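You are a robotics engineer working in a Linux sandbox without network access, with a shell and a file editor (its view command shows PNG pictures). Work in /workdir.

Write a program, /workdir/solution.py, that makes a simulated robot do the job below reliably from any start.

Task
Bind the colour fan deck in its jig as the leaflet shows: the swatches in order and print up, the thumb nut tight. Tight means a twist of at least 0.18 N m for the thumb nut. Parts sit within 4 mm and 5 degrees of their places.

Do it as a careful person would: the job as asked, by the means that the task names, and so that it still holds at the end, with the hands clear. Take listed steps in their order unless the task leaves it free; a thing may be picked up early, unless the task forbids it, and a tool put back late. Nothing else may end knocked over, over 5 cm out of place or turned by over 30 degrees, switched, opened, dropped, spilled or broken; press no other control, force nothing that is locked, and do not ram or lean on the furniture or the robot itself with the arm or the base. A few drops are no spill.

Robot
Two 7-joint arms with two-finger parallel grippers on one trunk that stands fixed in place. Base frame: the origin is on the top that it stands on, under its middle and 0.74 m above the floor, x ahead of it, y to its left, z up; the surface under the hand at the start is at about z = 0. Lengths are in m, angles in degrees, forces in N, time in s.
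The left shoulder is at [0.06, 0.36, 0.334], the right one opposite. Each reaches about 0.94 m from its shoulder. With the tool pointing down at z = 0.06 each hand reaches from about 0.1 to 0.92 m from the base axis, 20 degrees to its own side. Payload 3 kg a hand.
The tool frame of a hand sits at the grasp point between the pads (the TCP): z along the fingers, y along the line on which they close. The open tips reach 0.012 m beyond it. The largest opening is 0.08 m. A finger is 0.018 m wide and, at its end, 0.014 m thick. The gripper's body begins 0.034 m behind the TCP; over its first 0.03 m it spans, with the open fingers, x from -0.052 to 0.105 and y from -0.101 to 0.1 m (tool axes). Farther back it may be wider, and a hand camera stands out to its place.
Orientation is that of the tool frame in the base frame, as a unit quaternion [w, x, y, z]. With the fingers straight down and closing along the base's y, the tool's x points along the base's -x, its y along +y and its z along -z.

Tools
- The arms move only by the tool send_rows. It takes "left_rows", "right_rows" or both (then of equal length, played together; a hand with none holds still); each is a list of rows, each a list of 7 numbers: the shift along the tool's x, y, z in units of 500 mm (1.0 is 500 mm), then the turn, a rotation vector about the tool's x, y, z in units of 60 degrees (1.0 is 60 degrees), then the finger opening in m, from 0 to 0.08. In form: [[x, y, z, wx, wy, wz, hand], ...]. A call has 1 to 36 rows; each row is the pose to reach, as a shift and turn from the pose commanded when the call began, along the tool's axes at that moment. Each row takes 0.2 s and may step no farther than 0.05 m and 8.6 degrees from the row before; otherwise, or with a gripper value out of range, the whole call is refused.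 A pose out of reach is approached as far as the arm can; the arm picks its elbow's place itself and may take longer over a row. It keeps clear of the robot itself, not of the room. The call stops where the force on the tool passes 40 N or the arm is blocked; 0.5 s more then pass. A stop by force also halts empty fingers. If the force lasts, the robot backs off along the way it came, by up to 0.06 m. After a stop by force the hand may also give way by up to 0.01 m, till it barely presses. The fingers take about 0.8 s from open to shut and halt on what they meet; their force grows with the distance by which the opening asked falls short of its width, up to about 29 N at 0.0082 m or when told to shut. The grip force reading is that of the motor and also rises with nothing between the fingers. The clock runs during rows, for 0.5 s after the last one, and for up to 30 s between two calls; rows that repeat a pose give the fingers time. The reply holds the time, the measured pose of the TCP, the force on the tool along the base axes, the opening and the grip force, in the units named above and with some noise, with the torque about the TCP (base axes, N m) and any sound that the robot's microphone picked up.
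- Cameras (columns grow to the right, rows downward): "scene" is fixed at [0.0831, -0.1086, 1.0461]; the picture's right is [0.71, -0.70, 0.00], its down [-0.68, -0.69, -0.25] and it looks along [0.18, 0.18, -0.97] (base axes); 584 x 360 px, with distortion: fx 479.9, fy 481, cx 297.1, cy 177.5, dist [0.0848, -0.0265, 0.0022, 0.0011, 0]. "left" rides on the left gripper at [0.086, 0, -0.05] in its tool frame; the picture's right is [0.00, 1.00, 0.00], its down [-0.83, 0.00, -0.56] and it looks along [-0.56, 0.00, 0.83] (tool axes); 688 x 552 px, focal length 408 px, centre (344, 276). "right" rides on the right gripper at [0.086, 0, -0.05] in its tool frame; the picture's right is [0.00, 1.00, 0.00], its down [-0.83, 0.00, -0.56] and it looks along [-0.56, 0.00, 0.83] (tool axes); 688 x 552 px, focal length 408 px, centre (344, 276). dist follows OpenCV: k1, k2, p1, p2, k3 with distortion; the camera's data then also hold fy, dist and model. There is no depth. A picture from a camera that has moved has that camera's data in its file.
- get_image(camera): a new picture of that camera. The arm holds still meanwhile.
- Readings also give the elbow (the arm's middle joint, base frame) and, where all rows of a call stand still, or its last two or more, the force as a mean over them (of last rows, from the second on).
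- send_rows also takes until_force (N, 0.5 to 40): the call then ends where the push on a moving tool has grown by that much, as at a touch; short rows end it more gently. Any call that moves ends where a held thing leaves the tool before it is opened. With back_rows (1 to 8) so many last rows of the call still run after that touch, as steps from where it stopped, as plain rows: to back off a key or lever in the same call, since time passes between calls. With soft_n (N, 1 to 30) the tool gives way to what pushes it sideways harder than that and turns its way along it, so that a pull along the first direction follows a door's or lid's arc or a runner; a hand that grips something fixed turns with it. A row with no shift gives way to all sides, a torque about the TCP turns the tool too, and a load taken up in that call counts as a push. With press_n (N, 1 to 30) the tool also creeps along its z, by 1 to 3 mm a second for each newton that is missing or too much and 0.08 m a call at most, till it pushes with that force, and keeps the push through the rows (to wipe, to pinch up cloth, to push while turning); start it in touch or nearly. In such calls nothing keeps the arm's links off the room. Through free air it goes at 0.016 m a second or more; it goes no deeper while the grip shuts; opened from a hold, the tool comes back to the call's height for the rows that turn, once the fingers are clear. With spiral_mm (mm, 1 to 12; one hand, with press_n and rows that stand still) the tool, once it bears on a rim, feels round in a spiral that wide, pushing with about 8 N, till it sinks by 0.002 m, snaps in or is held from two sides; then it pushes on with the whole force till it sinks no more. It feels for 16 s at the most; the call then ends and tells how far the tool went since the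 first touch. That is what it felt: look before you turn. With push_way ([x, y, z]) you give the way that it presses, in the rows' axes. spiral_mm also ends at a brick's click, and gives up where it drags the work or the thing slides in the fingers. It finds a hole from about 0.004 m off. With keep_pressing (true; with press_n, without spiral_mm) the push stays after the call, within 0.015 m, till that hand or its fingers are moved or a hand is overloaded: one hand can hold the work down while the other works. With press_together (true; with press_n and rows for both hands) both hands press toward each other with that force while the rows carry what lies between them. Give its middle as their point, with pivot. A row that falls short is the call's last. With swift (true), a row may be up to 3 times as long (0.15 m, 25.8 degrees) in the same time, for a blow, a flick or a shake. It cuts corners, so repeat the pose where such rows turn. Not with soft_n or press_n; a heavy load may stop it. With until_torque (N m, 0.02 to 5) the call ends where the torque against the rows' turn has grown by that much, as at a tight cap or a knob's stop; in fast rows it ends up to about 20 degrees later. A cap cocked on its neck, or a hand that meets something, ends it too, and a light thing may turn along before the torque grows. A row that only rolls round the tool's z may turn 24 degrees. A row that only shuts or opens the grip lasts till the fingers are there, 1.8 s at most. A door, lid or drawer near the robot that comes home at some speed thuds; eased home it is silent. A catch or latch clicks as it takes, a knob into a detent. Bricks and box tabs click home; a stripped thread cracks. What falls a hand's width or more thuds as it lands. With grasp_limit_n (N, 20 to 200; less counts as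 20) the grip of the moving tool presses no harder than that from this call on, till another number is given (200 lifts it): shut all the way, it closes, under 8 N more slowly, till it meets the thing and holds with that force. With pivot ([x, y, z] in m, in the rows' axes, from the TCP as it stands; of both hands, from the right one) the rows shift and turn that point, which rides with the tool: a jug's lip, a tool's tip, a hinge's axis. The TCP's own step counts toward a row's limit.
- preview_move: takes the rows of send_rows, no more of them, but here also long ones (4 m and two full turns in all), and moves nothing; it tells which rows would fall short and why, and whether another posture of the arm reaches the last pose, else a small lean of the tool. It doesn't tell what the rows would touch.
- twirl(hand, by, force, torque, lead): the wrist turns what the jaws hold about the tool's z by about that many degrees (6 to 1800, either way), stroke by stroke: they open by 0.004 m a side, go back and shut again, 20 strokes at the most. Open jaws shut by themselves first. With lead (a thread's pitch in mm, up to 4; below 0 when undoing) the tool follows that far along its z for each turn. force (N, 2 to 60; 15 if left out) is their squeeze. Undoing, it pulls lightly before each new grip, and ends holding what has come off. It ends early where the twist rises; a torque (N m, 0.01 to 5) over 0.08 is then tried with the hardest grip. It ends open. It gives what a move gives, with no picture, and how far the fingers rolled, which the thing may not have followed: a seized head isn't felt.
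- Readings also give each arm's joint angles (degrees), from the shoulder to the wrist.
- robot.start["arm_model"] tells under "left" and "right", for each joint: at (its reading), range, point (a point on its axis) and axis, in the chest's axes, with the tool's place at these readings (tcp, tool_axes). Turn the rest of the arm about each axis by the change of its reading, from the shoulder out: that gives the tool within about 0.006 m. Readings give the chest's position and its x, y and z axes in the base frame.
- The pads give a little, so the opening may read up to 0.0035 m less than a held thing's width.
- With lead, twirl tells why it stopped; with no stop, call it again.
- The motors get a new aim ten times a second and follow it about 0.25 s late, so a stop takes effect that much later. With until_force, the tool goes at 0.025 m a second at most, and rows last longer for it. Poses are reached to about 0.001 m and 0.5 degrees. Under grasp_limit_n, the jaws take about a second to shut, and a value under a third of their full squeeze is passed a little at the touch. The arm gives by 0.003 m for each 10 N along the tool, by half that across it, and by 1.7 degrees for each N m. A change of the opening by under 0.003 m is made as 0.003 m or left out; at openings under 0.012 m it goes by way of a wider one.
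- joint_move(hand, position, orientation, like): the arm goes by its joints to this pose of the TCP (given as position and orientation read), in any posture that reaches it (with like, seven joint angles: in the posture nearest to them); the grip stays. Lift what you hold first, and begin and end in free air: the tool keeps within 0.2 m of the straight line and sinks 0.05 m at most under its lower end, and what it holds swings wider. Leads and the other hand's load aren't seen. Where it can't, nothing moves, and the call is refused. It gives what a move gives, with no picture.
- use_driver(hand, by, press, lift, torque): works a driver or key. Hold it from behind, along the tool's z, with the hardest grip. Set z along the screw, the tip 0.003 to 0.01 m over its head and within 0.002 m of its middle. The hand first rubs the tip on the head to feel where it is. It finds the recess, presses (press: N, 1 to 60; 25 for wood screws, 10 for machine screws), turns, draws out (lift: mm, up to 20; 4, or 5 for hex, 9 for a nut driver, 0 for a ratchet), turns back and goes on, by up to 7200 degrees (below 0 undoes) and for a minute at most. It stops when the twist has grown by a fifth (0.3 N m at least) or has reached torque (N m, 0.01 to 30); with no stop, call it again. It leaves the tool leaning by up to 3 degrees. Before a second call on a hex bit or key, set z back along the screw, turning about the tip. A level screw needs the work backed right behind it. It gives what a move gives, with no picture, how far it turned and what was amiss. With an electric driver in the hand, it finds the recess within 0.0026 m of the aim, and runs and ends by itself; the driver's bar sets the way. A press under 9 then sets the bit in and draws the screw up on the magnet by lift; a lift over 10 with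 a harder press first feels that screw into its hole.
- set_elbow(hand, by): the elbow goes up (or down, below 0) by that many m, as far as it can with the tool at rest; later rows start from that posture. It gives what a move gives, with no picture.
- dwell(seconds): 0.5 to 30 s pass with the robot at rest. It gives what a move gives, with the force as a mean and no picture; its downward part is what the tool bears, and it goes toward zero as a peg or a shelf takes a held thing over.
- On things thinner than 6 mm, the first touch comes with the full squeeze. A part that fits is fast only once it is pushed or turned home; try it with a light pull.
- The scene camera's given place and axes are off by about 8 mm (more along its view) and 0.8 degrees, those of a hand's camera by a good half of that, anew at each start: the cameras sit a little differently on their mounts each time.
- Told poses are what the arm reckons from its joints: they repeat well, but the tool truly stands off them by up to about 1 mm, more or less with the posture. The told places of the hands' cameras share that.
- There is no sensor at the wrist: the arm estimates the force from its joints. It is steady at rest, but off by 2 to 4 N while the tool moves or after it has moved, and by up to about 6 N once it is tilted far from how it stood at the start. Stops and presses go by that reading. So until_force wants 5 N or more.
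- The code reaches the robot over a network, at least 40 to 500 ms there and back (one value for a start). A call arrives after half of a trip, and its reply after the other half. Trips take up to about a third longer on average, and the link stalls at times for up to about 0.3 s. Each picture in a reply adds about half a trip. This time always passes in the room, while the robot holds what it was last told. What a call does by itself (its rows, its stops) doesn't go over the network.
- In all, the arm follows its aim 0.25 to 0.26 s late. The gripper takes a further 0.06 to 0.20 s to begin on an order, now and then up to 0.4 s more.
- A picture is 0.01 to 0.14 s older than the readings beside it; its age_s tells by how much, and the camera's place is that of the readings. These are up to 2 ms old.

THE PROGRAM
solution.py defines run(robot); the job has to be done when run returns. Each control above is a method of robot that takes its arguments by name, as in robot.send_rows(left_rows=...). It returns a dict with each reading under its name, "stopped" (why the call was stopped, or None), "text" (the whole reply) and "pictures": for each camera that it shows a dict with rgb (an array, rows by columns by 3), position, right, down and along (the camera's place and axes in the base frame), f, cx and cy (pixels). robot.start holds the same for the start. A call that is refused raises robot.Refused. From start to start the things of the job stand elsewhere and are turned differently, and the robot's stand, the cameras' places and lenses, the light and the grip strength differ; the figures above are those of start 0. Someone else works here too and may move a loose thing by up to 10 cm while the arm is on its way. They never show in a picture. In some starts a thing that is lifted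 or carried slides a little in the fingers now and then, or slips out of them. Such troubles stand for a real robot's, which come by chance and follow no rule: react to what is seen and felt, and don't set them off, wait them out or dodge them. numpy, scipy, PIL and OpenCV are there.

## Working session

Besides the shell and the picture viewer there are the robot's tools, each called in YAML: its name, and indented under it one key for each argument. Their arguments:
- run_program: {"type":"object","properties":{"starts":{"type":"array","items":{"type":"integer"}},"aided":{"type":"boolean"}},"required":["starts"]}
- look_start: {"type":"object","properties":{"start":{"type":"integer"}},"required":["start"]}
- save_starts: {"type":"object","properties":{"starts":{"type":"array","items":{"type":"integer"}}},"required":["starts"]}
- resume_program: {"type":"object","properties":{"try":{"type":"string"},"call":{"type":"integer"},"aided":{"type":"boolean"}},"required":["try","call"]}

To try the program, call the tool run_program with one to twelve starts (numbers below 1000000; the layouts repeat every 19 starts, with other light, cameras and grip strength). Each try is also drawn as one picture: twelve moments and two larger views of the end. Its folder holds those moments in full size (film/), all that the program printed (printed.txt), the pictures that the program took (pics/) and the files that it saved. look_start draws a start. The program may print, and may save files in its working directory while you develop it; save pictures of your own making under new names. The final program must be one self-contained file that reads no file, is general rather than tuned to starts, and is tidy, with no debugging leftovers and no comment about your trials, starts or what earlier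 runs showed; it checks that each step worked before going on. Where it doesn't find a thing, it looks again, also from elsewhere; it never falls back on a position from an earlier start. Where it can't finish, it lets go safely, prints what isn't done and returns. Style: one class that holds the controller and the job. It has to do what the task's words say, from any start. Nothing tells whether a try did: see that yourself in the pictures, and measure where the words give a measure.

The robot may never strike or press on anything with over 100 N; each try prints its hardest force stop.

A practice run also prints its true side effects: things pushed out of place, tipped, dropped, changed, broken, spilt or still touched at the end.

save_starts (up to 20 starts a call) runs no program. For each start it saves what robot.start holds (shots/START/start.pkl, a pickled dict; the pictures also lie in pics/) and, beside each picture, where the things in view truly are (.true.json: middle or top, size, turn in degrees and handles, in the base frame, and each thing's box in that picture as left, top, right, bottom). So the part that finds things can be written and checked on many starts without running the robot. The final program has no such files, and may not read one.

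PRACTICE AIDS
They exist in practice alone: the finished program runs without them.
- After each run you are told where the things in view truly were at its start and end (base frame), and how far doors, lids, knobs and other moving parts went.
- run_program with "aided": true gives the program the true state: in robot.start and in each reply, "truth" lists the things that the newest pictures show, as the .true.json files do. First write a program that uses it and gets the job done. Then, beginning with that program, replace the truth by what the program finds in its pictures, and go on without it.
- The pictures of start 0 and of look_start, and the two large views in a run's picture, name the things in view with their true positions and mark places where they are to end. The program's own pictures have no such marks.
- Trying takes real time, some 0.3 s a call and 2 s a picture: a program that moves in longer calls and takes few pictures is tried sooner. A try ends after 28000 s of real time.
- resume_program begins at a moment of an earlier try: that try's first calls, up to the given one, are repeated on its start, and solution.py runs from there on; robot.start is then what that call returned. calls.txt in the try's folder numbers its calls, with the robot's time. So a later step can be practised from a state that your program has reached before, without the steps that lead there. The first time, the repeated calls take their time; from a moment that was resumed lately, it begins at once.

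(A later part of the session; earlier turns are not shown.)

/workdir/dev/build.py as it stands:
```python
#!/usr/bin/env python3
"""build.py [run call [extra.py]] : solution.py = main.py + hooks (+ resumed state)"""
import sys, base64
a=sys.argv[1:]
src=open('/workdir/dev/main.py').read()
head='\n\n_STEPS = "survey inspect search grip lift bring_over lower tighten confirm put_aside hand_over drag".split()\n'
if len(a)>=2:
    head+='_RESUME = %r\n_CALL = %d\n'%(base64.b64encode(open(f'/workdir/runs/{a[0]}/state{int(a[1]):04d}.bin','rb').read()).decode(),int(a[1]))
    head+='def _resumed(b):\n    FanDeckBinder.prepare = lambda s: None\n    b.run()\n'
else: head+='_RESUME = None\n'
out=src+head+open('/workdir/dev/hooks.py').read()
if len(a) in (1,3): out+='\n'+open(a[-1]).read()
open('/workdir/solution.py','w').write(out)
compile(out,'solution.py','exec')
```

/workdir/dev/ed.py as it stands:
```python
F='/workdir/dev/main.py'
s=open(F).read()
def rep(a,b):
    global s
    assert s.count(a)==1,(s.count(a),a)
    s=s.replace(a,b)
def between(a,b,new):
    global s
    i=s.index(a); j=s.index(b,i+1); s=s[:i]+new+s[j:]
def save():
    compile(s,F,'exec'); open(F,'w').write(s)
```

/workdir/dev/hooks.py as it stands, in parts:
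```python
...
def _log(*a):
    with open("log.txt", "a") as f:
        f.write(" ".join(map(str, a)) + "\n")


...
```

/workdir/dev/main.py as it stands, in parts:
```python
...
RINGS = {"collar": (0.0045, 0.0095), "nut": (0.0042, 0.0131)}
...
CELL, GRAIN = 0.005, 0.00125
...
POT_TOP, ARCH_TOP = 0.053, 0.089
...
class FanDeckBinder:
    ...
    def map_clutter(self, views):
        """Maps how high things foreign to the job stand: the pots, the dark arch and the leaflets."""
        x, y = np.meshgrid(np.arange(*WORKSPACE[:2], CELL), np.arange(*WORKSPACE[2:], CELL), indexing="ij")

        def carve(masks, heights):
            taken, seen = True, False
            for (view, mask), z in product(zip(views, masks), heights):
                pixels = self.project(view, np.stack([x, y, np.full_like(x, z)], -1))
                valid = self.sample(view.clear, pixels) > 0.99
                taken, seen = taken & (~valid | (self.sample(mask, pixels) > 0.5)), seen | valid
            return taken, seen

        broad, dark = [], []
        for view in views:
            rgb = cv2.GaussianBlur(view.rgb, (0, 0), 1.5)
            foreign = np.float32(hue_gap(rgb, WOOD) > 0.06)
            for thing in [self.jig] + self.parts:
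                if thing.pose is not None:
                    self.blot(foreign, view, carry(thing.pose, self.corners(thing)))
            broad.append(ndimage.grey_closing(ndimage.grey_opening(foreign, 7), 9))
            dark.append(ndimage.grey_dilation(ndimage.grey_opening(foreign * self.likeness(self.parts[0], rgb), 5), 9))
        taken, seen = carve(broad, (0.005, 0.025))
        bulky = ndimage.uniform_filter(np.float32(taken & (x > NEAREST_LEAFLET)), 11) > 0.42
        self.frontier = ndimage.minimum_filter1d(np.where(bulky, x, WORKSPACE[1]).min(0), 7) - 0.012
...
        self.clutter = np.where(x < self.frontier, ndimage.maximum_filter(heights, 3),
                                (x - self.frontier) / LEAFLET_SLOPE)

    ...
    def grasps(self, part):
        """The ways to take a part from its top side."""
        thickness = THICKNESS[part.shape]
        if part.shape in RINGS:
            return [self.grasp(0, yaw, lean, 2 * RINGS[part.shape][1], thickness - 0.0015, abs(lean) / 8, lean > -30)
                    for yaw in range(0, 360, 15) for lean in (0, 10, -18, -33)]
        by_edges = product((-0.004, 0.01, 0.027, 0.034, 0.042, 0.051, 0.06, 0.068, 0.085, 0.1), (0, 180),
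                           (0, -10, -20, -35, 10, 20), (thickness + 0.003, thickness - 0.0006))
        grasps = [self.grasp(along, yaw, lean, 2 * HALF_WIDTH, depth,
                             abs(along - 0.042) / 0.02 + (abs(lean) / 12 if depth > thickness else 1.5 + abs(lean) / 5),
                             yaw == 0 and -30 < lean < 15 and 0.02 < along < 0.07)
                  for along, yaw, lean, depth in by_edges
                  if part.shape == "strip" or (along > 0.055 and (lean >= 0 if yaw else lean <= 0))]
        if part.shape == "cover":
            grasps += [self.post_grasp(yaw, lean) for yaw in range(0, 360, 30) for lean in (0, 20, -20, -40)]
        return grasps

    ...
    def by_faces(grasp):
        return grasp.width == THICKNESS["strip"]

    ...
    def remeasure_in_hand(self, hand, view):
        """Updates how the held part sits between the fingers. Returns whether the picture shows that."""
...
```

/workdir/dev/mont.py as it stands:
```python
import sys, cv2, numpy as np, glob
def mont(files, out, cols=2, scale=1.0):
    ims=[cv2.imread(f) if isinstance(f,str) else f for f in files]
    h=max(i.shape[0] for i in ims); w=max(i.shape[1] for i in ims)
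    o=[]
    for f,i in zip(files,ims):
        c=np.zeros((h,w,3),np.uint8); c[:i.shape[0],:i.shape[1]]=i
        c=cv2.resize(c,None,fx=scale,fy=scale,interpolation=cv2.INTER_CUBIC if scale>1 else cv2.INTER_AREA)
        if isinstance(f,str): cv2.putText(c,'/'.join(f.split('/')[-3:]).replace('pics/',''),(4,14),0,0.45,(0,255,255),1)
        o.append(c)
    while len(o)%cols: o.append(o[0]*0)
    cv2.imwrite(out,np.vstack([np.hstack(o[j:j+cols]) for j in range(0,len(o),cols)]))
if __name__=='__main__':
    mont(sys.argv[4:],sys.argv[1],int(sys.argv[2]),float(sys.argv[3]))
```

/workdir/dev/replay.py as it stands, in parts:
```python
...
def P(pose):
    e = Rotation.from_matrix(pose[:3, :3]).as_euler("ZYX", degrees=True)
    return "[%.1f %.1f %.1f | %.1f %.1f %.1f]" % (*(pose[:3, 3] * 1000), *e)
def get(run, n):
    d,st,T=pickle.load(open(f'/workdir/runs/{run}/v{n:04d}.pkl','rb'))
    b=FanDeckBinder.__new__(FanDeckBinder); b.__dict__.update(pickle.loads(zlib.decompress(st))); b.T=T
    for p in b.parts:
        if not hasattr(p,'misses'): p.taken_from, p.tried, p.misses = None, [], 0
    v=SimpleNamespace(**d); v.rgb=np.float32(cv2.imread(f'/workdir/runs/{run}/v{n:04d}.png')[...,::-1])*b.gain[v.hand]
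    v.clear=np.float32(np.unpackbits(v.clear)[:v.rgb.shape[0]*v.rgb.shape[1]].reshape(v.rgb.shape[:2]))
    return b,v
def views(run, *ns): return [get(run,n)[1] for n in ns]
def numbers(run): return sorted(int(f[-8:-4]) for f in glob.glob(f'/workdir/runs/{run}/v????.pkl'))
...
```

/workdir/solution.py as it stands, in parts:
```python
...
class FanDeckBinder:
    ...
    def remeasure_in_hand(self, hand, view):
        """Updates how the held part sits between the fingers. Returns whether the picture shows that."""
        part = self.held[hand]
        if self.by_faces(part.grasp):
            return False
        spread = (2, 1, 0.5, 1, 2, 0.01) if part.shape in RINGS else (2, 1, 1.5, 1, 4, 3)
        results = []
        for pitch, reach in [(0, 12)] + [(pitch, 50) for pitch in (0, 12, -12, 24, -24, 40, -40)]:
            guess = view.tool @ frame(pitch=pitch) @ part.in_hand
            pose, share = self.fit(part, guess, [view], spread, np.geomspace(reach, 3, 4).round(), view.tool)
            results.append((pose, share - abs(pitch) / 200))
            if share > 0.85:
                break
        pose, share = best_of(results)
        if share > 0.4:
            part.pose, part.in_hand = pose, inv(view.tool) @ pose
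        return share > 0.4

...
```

View /tmp/a.png

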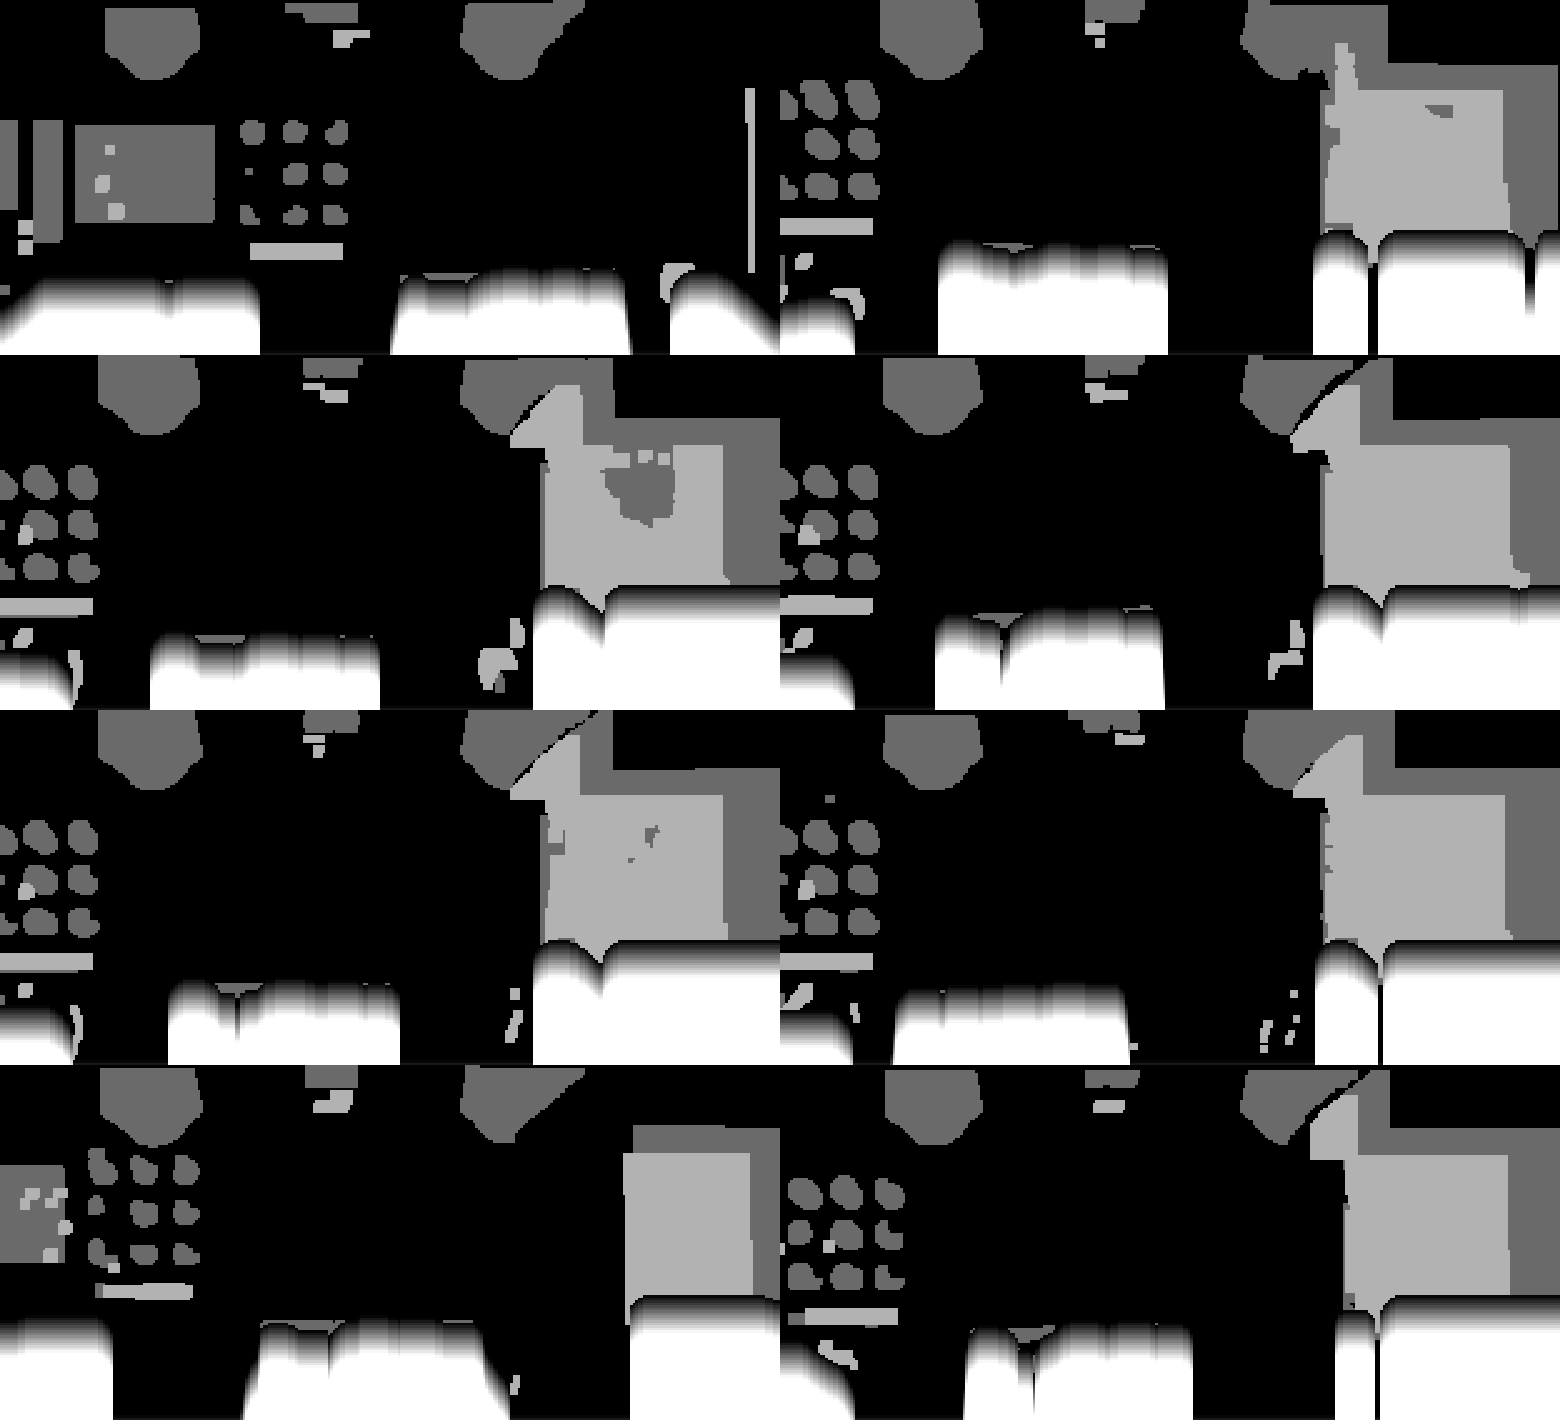

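```bash
cd /workdir/dev; python3 - <<'E'
from ed import *
rep('''        heights = np.maximum(POT_TOP * (taken & seen), ARCH_TOP * np.all(carve(dark, (ARCH_TOP - 0.005,)), 0))
''','''        bars = np.all(carve(dark, (ARCH_TOP - 0.005,)), 0) & (ndimage.uniform_filter(np.float32(taken), 15) < 0.2)
        heights = np.maximum(POT_TOP * (taken & seen), ARCH_TOP * ndimage.binary_opening(bars, np.ones((1, 18))))
''')
rep('''        spread = (2, 1, 0.5, 1, 2, 0.01) if part.shape in RINGS else (2, 1, 1.5, 1, 4, 3)
''','''        if part.shape in RINGS:
            spread = (2, 1, 0.5, 1, 2, 0.01)
        else:
            spread = (4, 0.5, 4, 0.2, 6, 0.2) if self.by_faces(part.grasp) else (2, 1, 1.5, 1, 4, 3)
''')
save()
E
python3 - <<'E'
from replay import *
b,v=get('031_start10',852); p=b.parts[9]; print(P(p.pose))
print(b.remeasure_in_hand('left',v),P(p.pose))
for r in ('028_start2','028_start1','028_start9','028_start10','029_start3','029_start5','029_start8','029_start12'):
    ns=numbers(r); b,_=get(r,ns[17]); b.map_clutter(views(r,*ns[:6]))
    lab,n=ndimage.label(b.clutter==ARCH_TOP)
    print(r,[(round(s[0].start*CELL-.02,3),round(s[0].stop*CELL-.02,3),round(s[1].start*CELL-.66,3),round(s[1].stop*CELL-.66,3)) for s in ndimage.find_objects(lab)])
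E
cat > x_log.py <<'E'
_print = print
def print(*a):
    _print(*a); _log(*a)
E
./build.py x_log.py
```

```text
[447.4 -100.0 319.9 | 179.9 -0.1 -90.1]
True [453.3 -99.3 295.8 | -179.7 -10.1 -90.2]
028_start2 [(0.465, 0.5, -0.125, 0.025)]
028_start1 []
028_start9 []
028_start10 []
029_start3 []
029_start5 []
029_start8 [(0.42, 0.45, -0.455, -0.275)]
029_start12 []
```

```bash
cd /workdir/dev; python3 - <<'E'
from ed import *
rep('& (ndimage.uniform_filter(np.float32(taken), 15) < 0.2)','& (ndimage.uniform_filter(np.float32(taken), 15) < 0.5)')
save()
E
python3 - <<'E'
from replay import *
for r in ('028_start2','028_start1','028_start9','028_start10','029_start3','029_start5','029_start8','029_start12'):
    ns=numbers(r); b,_=get(r,ns[17]); b.map_clutter(views(r,*ns[:6]))
    lab,n=ndimage.label(b.clutter==ARCH_TOP)
    print(r,[(round(s[0].start*CELL-.02,3),round(s[0].stop*CELL-.02,3),round(s[1].start*CELL-.66,3),round(s[1].stop*CELL-.66,3)) for s in ndimage.find_objects(lab)])
E
./build.py x_log.py
```

```text
028_start2 [(0.465, 0.5, -0.125, 0.025)]
028_start1 [(0.415, 0.45, -0.66, -0.475), (0.49, 0.505, 0.515, 0.535)]
028_start9 [(0.465, 0.5, -0.66, -0.475)]
028_start10 [(0.465, 0.5, -0.66, -0.475)]
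029_start3 [(0.465, 0.5, -0.66, -0.475)]
029_start5 [(0.465, 0.5, -0.66, -0.475)]
029_start8 [(0.42, 0.45, -0.455, -0.275)]
029_start12 [(0.465, 0.5, -0.61, -0.425), (0.49, 0.515, 0.53, 0.54)]
```

run_program:
  starts: [20,21,23,24,26,27,33,34]
  aided: true

```text
start 20: the program ran to its end; ended at 3245 s after 1892 calls; force stops 0; side effects: none; picture: runs/032_start20/film.png
truly, at the start (base frame, m): back cover middle [0.132, -0.098, 0.031], turned -120.0 degrees; purple swatch middle [0.373, 0.059, 0.016], turned -90.0 degrees; blue swatch middle [0.214, -0.32, 0.016], turned -91.0 degrees; teal swatch middle [0.212, 0.133, 0.016], turned 90.0 degrees; green swatch middle [0.374, -0.323, 0.016], turned -91.0 degrees; yellow swatch middle [0.214, -0.017, 0.016], turned -90.0 degrees; orange swatch middle [0.372, 0.134, 0.016], turned -90.0 degrees; red swatch middle [0.213, -0.395, 0.016], turned 89.0 degrees; pink swatch middle [0.213, 0.058, 0.016], turned -90.0 degrees; front cover middle [0.376, -0.248, 0.016], turned -91.0 degrees; spacer collar middle [0.113, -0.024, 0.005], turned -31.0 degrees; thumb nut middle [0.483, -0.401, 0.007], turned 16.0 degrees; leaflet middle [0.566, -0.118, 0.133], turned -91.0 degrees; ribbed drying board middle [0.294, -0.321, 0.007], turned -91.0 degrees; orange tester pot middle [0.354, -0.491, 0.026], turned -120.0 degrees; sign arch middle [0.429, -0.57, 0.048], turned -90.0 degrees
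truly, at the end (base frame, m): back cover middle [0.339, -0.081, 0.074], turned -17.0 degrees; purple swatch middle [0.33, -0.102, 0.083], turned -16.0 degrees; blue swatch middle [0.341, -0.094, 0.083], turned -14.0 degrees; teal swatch middle [0.34, -0.089, 0.08], turned -15.0 degrees; green swatch middle [0.331, -0.082, 0.074], turned -19.0 degrees; yellow swatch middle [0.327, -0.077, 0.071], turned -21.0 degrees; orange swatch middle [0.327, -0.073, 0.069], turned -22.0 degrees; red swatch middle [0.329, -0.07, 0.067], turned -22.0 degrees; pink swatch middle [0.33, -0.066, 0.066], turned -22.0 degrees; front cover middle [0.331, -0.062, 0.065], turned -23.0 degrees; spacer collar middle [0.334, -0.044, 0.107], turned 132.0 degrees; thumb nut middle [0.339, -0.034, 0.104], turned 20.0 degrees
Trying again: the back cover sits askew in the fingers.
Trying again: the red swatch sits askew in the fingers.
Trying again: the thumb nut does not get tight.
Trying again: the right arm does not reach.
Trying again: the right arm does not reach.
Trying again: the right arm does not reach.
Trying again: the right arm does not reach.
Trying again: the right arm does not reach.
Trying again: the right arm does not reach.
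Trying again: the right arm does not reach.
Trying again: the right arm does not reach.
Trying again: the right arm does not reach.
Trying again: the right arm does not reach.
Trying again: the right arm does not reach.
Trying again: the right arm does not reach.
Trying again: the right arm does not reach.
Trying again: the right arm does not reach.
Trying again: the right arm does not reach.
Trying again: the right arm does not reach.
Trying again: the right arm does not reach.
Trying again: the right arm does not reach.
Trying again: the right arm does not reach.
Stopped: the thumb nut could not be fitted. Not done: thumb nut

start 21: the program ran to its end; ended at 1557 s after 951 calls; force stops 0; side effects: none; picture: runs/032_start21/film.png
truly, at the start (base frame, m): back cover middle [0.226, 0.343, 0.042], turned 24.0 degrees; purple swatch middle [0.385, 0.619, 0.016], turned -74.0 degrees; blue swatch middle [0.273, 0.18, 0.016], turned -90.0 degrees; teal swatch middle [0.21, 0.646, 0.016], turned 106.0 degrees; green swatch middle [0.433, 0.18, 0.016], turned -90.0 degrees; yellow swatch middle [0.252, 0.502, 0.016], turned -74.0 degrees; orange swatch middle [0.364, 0.691, 0.016], turned -74.0 degrees; red swatch middle [0.273, 0.105, 0.016], turned 90.0 degrees; pink swatch middle [0.231, 0.574, 0.016], turned -74.0 degrees; front cover middle [0.433, 0.255, 0.016], turned -90.0 degrees; spacer collar middle [0.216, 0.395, 0.005], turned -92.0 degrees; thumb nut middle [0.059, 0.152, 0.007], turned -83.0 degrees; sign arch middle [0.479, -0.07, 0.048], turned -90.0 degrees; orange tester pot middle [0.404, 0.009, 0.026], turned -120.0 degrees; arch holder middle [0.495, -0.07, 0.011], turned -90.0 degrees; pink tester pot middle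 [0.404, -0.073, 0.026], turned -60.0 degrees
truly, at the end (base frame, m): back cover middle [0.335, 0.369, 0.048], turned -90.0 degrees; purple swatch middle [0.335, 0.37, 0.024], turned -90.0 degrees; blue swatch middle [0.335, 0.37, 0.028], turned -90.0 degrees; teal swatch middle [0.336, 0.37, 0.032], turned -90.0 degrees; green swatch middle [0.335, 0.369, 0.036], turned -89.0 degrees; yellow swatch middle [0.336, 0.37, 0.04], turned -89.0 degrees; orange swatch middle [0.335, 0.37, 0.044], turned -89.0 degrees; red swatch middle [0.335, 0.37, 0.048], turned -89.0 degrees; pink swatch middle [0.336, 0.37, 0.052], turned -89.0 degrees; front cover middle [0.336, 0.37, 0.056], turned -89.0 degrees; thumb nut middle [0.288, 0.369, 0.073], turned -112.0 degrees
Trying again: the left arm does not reach.
Trying again: the thumb nut is no longer where it was.
Trying again: no arm gets at the thumb nut.
The fan deck is bound.

start 23: the program ran to its end; ended at 807 s after 431 calls; force stops 0; side effects: none; picture: runs/032_start23/film.png
truly, at the start (base frame, m): back cover middle [0.305, 0.037, 0.043], turned 107.0 degrees; purple swatch middle [0.375, 0.161, 0.016], turned -90.0 degrees; blue swatch middle [0.263, -0.228, 0.016], turned -91.0 degrees; teal swatch middle [0.215, 0.236, 0.016], turned 90.0 degrees; green swatch middle [0.423, -0.23, 0.016], turned -91.0 degrees; yellow swatch middle [0.215, 0.086, 0.016], turned -90.0 degrees; orange swatch middle [0.375, 0.236, 0.016], turned -90.0 degrees; red swatch middle [0.261, -0.303, 0.016], turned 89.0 degrees; pink swatch middle [0.215, 0.161, 0.016], turned -90.0 degrees; front cover middle [0.424, -0.155, 0.016], turned -91.0 degrees; spacer collar middle [0.454, 0.344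, 0.005], turned 0.0 degrees; thumb nut middle [0.544, -0.266, 0.007], turned -44.0 degrees; leaflet middle [0.618, -0.009, 0.133], turned -89.0 degrees; ribbed drying board middle [0.343, -0.229, 0.007], turned -91.0 degrees; ribbed drying board middle [0.295, 0.161, 0.007], turned -90.0 degrees; orange tester pot middle [0.404, -0.391, 0.026], turned -120.0 degrees
truly, at the end (base frame, m): back cover middle [0.335, -0.03, 0.048], turned -89.0 degrees; purple swatch middle [0.335, -0.03, 0.024], turned -89.0 degrees; blue swatch middle [0.336, -0.03, 0.028], turned -89.0 degrees; teal swatch middle [0.335, -0.03, 0.032], turned -89.0 degrees; green swatch middle [0.335, -0.03, 0.036], turned -90.0 degrees; yellow swatch middle [0.335, -0.03, 0.04], turned -89.0 degrees; orange swatch middle [0.335, -0.03, 0.044], turned -89.0 degrees; red swatch middle [0.335, -0.029, 0.048], turned -89.0 degrees; pink swatch middle [0.335, -0.03, 0.052], turned -89.0 degrees; front cover middle [0.335, -0.03, 0.056], turned -89.0 degrees; spacer collar middle [0.288, -0.03, 0.062], turned 39.0 degrees; thumb nut middle [0.288, -0.031, 0.073], turned -132.0 degrees
The fan deck is bound.

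start 24: the program ran to its end; ended at 895 s after 463 calls; force stops 0; side effects: none; picture: runs/032_start24/film.png
truly, at the start (base frame, m): back cover middle [0.199, -0.146, 0.035], turned 98.0 degrees; purple swatch middle [0.302, 0.059, 0.016], turned -94.0 degrees; blue swatch middle [0.264, -0.328, 0.016], turned -86.0 degrees; teal swatch middle [0.147, 0.146, 0.016], turned 86.0 degrees; green swatch middle [0.424, -0.316, 0.016], turned -86.0 degrees; yellow swatch middle [0.137, -0.004, 0.016], turned -94.0 degrees; orange swatch middle [0.307, 0.134, 0.016], turned -94.0 degrees; red swatch middle [0.27, -0.403, 0.016], turned 94.0 degrees; pink swatch middle [0.142, 0.071, 0.016], turned -94.0 degrees; front cover middle [0.418, -0.242, 0.016], turned -86.0 degrees; spacer collar middle [0.5, 0.004, 0.005], turned 96.0 degrees; thumb nut middle [0.418, -0.03, 0.007], turned -98.0 degrees; sign arch middle [0.479, -0.57, 0.048], turned -90.0 degrees; leaflet middle [0.633, -0.194, 0.133], turned -88.0 degrees; orange tester pot middle [0.404, -0.491, 0.026], turned -120.0 degrees; arch holder middle [0.495, -0.57, 0.011], turned -90.0 degrees
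truly, at the end (base frame, m): back cover middle [0.335, -0.13, 0.048], turned -91.0 degrees; purple swatch middle [0.335, -0.13, 0.024], turned -91.0 degrees; blue swatch middle [0.334, -0.13, 0.028], turned -90.0 degrees; teal swatch middle [0.334, -0.13, 0.032], turned -90.0 degrees; green swatch middle [0.335, -0.129, 0.036], turned -90.0 degrees; yellow swatch middle [0.335, -0.13, 0.04], turned -90.0 degrees; orange swatch middle [0.335, -0.129, 0.044], turned -90.0 degrees; red swatch middle [0.335, -0.13, 0.048], turned -90.0 degrees; pink swatch middle [0.335, -0.129, 0.052], turned -90.0 degrees; front cover middle [0.335, -0.13, 0.056], turned -90.0 degrees; spacer collar middle [0.288, -0.129, 0.062], turned 95.0 degrees; thumb nut middle [0.287, -0.129, 0.073], turned -138.0 degrees
Trying again: the thumb nut is not between the fingers.
The fan deck is bound.

start 26: the program ran to its end; ended at 3080 s after 1784 calls; force stops 0; side effects: none; picture: runs/032_start26/film.png
truly, at the start (base frame, m): back cover middle [0.464, -0.115, 0.038], turned 125.0 degrees; purple swatch middle [0.404, 0.157, 0.016], turned -82.0 degrees; blue swatch middle [0.296, -0.261, 0.016], turned -93.0 degrees; teal swatch middle [0.235, 0.209, 0.016], turned 98.0 degrees; green swatch middle [0.456, -0.268, 0.016], turned -93.0 degrees; yellow swatch middle [0.256, 0.06, 0.016], turned -82.0 degrees; orange swatch middle [0.394, 0.231, 0.016], turned -82.0 degrees; red swatch middle [0.293, -0.336, 0.016], turned 87.0 degrees; pink swatch middle [0.246, 0.135, 0.016], turned -82.0 degrees; front cover middle [0.46, -0.193, 0.016], turned -93.0 degrees; spacer collar middle [0.437, 0.05, 0.01], turned 142.0 degrees; leaflet middle [0.644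, -0.051, 0.133], turned -90.0 degrees; sign arch middle [0.479, -0.52, 0.048], turned -90.0 degrees; ribbed drying board middle [0.376, -0.265, 0.007], turned -93.0 degrees; orange tester pot middle [0.404, -0.441, 0.026], turned -120.0 degrees; arch holder middle [0.495, -0.52, 0.011], turned -90.0 degrees
truly, at the end (base frame, m): back cover middle [0.335, -0.08, 0.049], turned -90.0 degrees; purple swatch middle [0.335, -0.08, 0.024], turned -90.0 degrees; blue swatch middle [0.334, -0.079, 0.028], turned -90.0 degrees; teal swatch middle [0.334, -0.08, 0.032], turned -90.0 degrees; green swatch middle [0.334, -0.08, 0.036], turned -90.0 degrees; yellow swatch middle [0.334, -0.08, 0.04], turned -90.0 degrees; orange swatch middle [0.335, -0.08, 0.043], turned -90.0 degrees; red swatch middle [0.335, -0.08, 0.047], turned -90.0 degrees; pink swatch middle [0.334, -0.08, 0.051], turned -90.0 degrees; front cover middle [0.334, -0.079, 0.055], turned -90.0 degrees; spacer collar middle [0.288, -0.08, 0.062], turned 122.0 degrees
Trying again: no arm gets at the thumb nut.
Trying again: no arm gets at the thumb nut.
Trying again: no arm gets at the thumb nut.
Trying again: no arm gets at the thumb nut.
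Trying again: no arm gets at the thumb nut.
Trying again: no arm gets at the thumb nut.
Trying again: no arm gets at the thumb nut.
Trying again: no arm gets at the thumb nut.
Trying again: no arm gets at the thumb nut.
Trying again: no arm gets at the thumb nut.
Trying again: no arm gets at the thumb nut.
Trying again: no arm gets at the thumb nut.
Trying again: no arm gets at the thumb nut.
Trying again: no arm gets at the thumb nut.
Trying again: no arm gets at the thumb nut.
Trying again: no arm gets at the thumb nut.
Trying again: no arm gets at the thumb nut.
Trying again: no arm gets at the thumb nut.
Trying again: no arm gets at the thumb nut.
Trying again: no arm gets at the thumb nut.
Stopped: the thumb nut could not be fitted. Not done: thumb nut

start 27: the program ran to its end; ended at 901 s after 463 calls; force stops 0; side effects: none; picture: runs/032_start27/film.png
truly, at the start (base frame, m): back cover middle [0.368, 0.019, 0.042], turned -91.0 degrees; purple swatch middle [0.41, 0.29, 0.016], turned -94.0 degrees; blue swatch middle [0.248, -0.12, 0.016], turned -85.0 degrees; teal swatch middle [0.256, 0.376, 0.016], turned 86.0 degrees; green swatch middle [0.407, -0.105, 0.016], turned -85.0 degrees; yellow swatch middle [0.245, 0.227, 0.016], turned -94.0 degrees; orange swatch middle [0.415, 0.365, 0.016], turned -94.0 degrees; red swatch middle [0.255, -0.195, 0.016], turned 95.0 degrees; pink swatch middle [0.251, 0.302, 0.016], turned -94.0 degrees; front cover middle [0.401, -0.031, 0.016], turned -85.0 degrees; spacer collar middle [0.049, 0.21, 0.005], turned 70.0 degrees; thumb nut middle [0.142, 0.155, 0.007], turned 49.0 degrees; leaflet middle [0.589, 0.07, 0.133], turned -90.0 degrees; ribbed drying board middle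 [0.328, -0.113, 0.007], turned -85.0 degrees; ribbed drying board middle [0.33, 0.296, 0.007], turned -94.0 degrees; orange tester pot middle [0.354, -0.291, 0.026], turned -120.0 degrees
truly, at the end (base frame, m): back cover middle [0.285, 0.07, 0.048], turned -91.0 degrees; purple swatch middle [0.285, 0.07, 0.024], turned -91.0 degrees; blue swatch middle [0.286, 0.07, 0.028], turned -90.0 degrees; teal swatch middle [0.285, 0.07, 0.032], turned -90.0 degrees; green swatch middle [0.285, 0.071, 0.036], turned -90.0 degrees; yellow swatch middle [0.285, 0.07, 0.04], turned -90.0 degrees; orange swatch middle [0.285, 0.07, 0.044], turned -90.0 degrees; red swatch middle [0.285, 0.07, 0.048], turned -90.0 degrees; pink swatch middle [0.285, 0.07, 0.052], turned -90.0 degrees; front cover middle [0.285, 0.07, 0.056], turned -90.0 degrees; thumb nut middle [0.238, 0.071, 0.073], turned -70.0 degrees
Trying again: the back cover is no longer where it was.
The fan deck is bound.

start 33: the program ran to its end; ended at 872 s after 459 calls; force stops 0; side effects: none; picture: runs/032_start33/film.png
truly, at the start (base frame, m): back cover middle [0.121, 0.118, 0.031], turned 23.0 degrees; purple swatch middle [0.389, 0.171, 0.016], turned -97.0 degrees; blue swatch middle [0.241, -0.222, 0.016], turned -91.0 degrees; teal swatch middle [0.24, 0.266, 0.016], turned 83.0 degrees; green swatch middle [0.401, -0.225, 0.016], turned -91.0 degrees; yellow swatch middle [0.22, 0.117, 0.016], turned -97.0 degrees; orange swatch middle [0.398, 0.245, 0.016], turned -97.0 degrees; red swatch middle [0.24, -0.297, 0.016], turned 89.0 degrees; pink swatch middle [0.23, 0.191, 0.016], turned -97.0 degrees; front cover middle [0.403, -0.15, 0.016], turned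 -91.0 degrees; spacer collar middle [0.399, 0.022, 0.005], turned -17.0 degrees; thumb nut middle [0.475, -0.034, 0.007], turned -64.0 degrees; leaflet middle [0.636, 0.009, 0.133], turned -93.0 degrees; ribbed drying board middle [0.321, -0.224, 0.007], turned -91.0 degrees; ribbed drying board middle [0.309, 0.181, 0.007], turned -97.0 degrees; orange tester pot middle [0.404, -0.391, 0.026], turned -120.0 degrees
truly, at the end (base frame, m): back cover middle [0.336, -0.03, 0.048], turned -91.0 degrees; purple swatch middle [0.336, -0.029, 0.024], turned -90.0 degrees; blue swatch middle [0.336, -0.03, 0.028], turned -90.0 degrees; teal swatch middle [0.335, -0.03, 0.032], turned -91.0 degrees; green swatch middle [0.336, -0.03, 0.036], turned -90.0 degrees; yellow swatch middle [0.336, -0.03, 0.04], turned -90.0 degrees; orange swatch middle [0.335, -0.029, 0.044], turned -90.0 degrees; red swatch middle [0.336, -0.03, 0.048], turned -90.0 degrees; pink swatch middle [0.335, -0.03, 0.052], turned -91.0 degrees; front cover middle [0.336, -0.03, 0.056], turned -91.0 degrees; spacer collar middle [0.288, -0.029, 0.062], turned -80.0 degrees; thumb nut middle [0.288, -0.029, 0.073], turned 112.0 degrees
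The fan deck is bound.

start 34: the program ran to its end; ended at 1144 s after 618 calls; force stops 0; side effects: none; picture: runs/032_start34/film.png
truly, at the start (base frame, m): back cover middle [0.365, 0.124, 0.045], turned -134.0 degrees; purple swatch middle [0.351, 0.218, 0.016], turned -90.0 degrees; blue swatch middle [0.146, -0.138, 0.016], turned -100.0 degrees; teal swatch middle [0.191, 0.293, 0.016], turned 90.0 degrees; green swatch middle [0.303, -0.165, 0.016], turned -100.0 degrees; yellow swatch middle [0.19, 0.143, 0.016], turned -90.0 degrees; orange swatch middle [0.351, 0.293, 0.016], turned -90.0 degrees; red swatch middle [0.133, -0.212, 0.016], turned 80.0 degrees; pink swatch middle [0.191, 0.218, 0.016], turned -90.0 degrees; front cover middle [0.316, -0.091, 0.016], turned -100.0 degrees; spacer collar middle [0.468, 0.324, 0.005], turned 43.0 degrees; thumb nut middle [0.422, -0.255, 0.007], turned -56.0 degrees; leaflet middle [0.634, 0.118, 0.133], turned -86.0 degrees
truly, at the end (base frame, m): back cover middle [0.335, 0.02, 0.048], turned -90.0 degrees; purple swatch middle [0.335, 0.02, 0.024], turned -90.0 degrees; blue swatch middle [0.335, 0.02, 0.028], turned -90.0 degrees; teal swatch middle [0.335, 0.02, 0.032], turned -89.0 degrees; green swatch middle [0.335, 0.02, 0.036], turned -90.0 degrees; yellow swatch middle [0.335, 0.02, 0.04], turned -90.0 degrees; orange swatch middle [0.335, 0.02, 0.044], turned -90.0 degrees; red swatch middle [0.335, 0.02, 0.048], turned -89.0 degrees; pink swatch middle [0.336, 0.02, 0.052], turned -89.0 degrees; front cover middle [0.335, 0.02, 0.056], turned -90.0 degrees; spacer collar middle [0.288, 0.02, 0.062], turned 84.0 degrees; thumb nut middle [0.287, 0.02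, 0.073], turned 15.0 degrees
Trying again: the teal swatch is not between the fingers.
Trying again: the teal swatch is not between the fingers.
Trying again: the thumb nut is not between the fingers.
Trying again: the thumb nut is not between the fingers.
The fan deck is bound.
```

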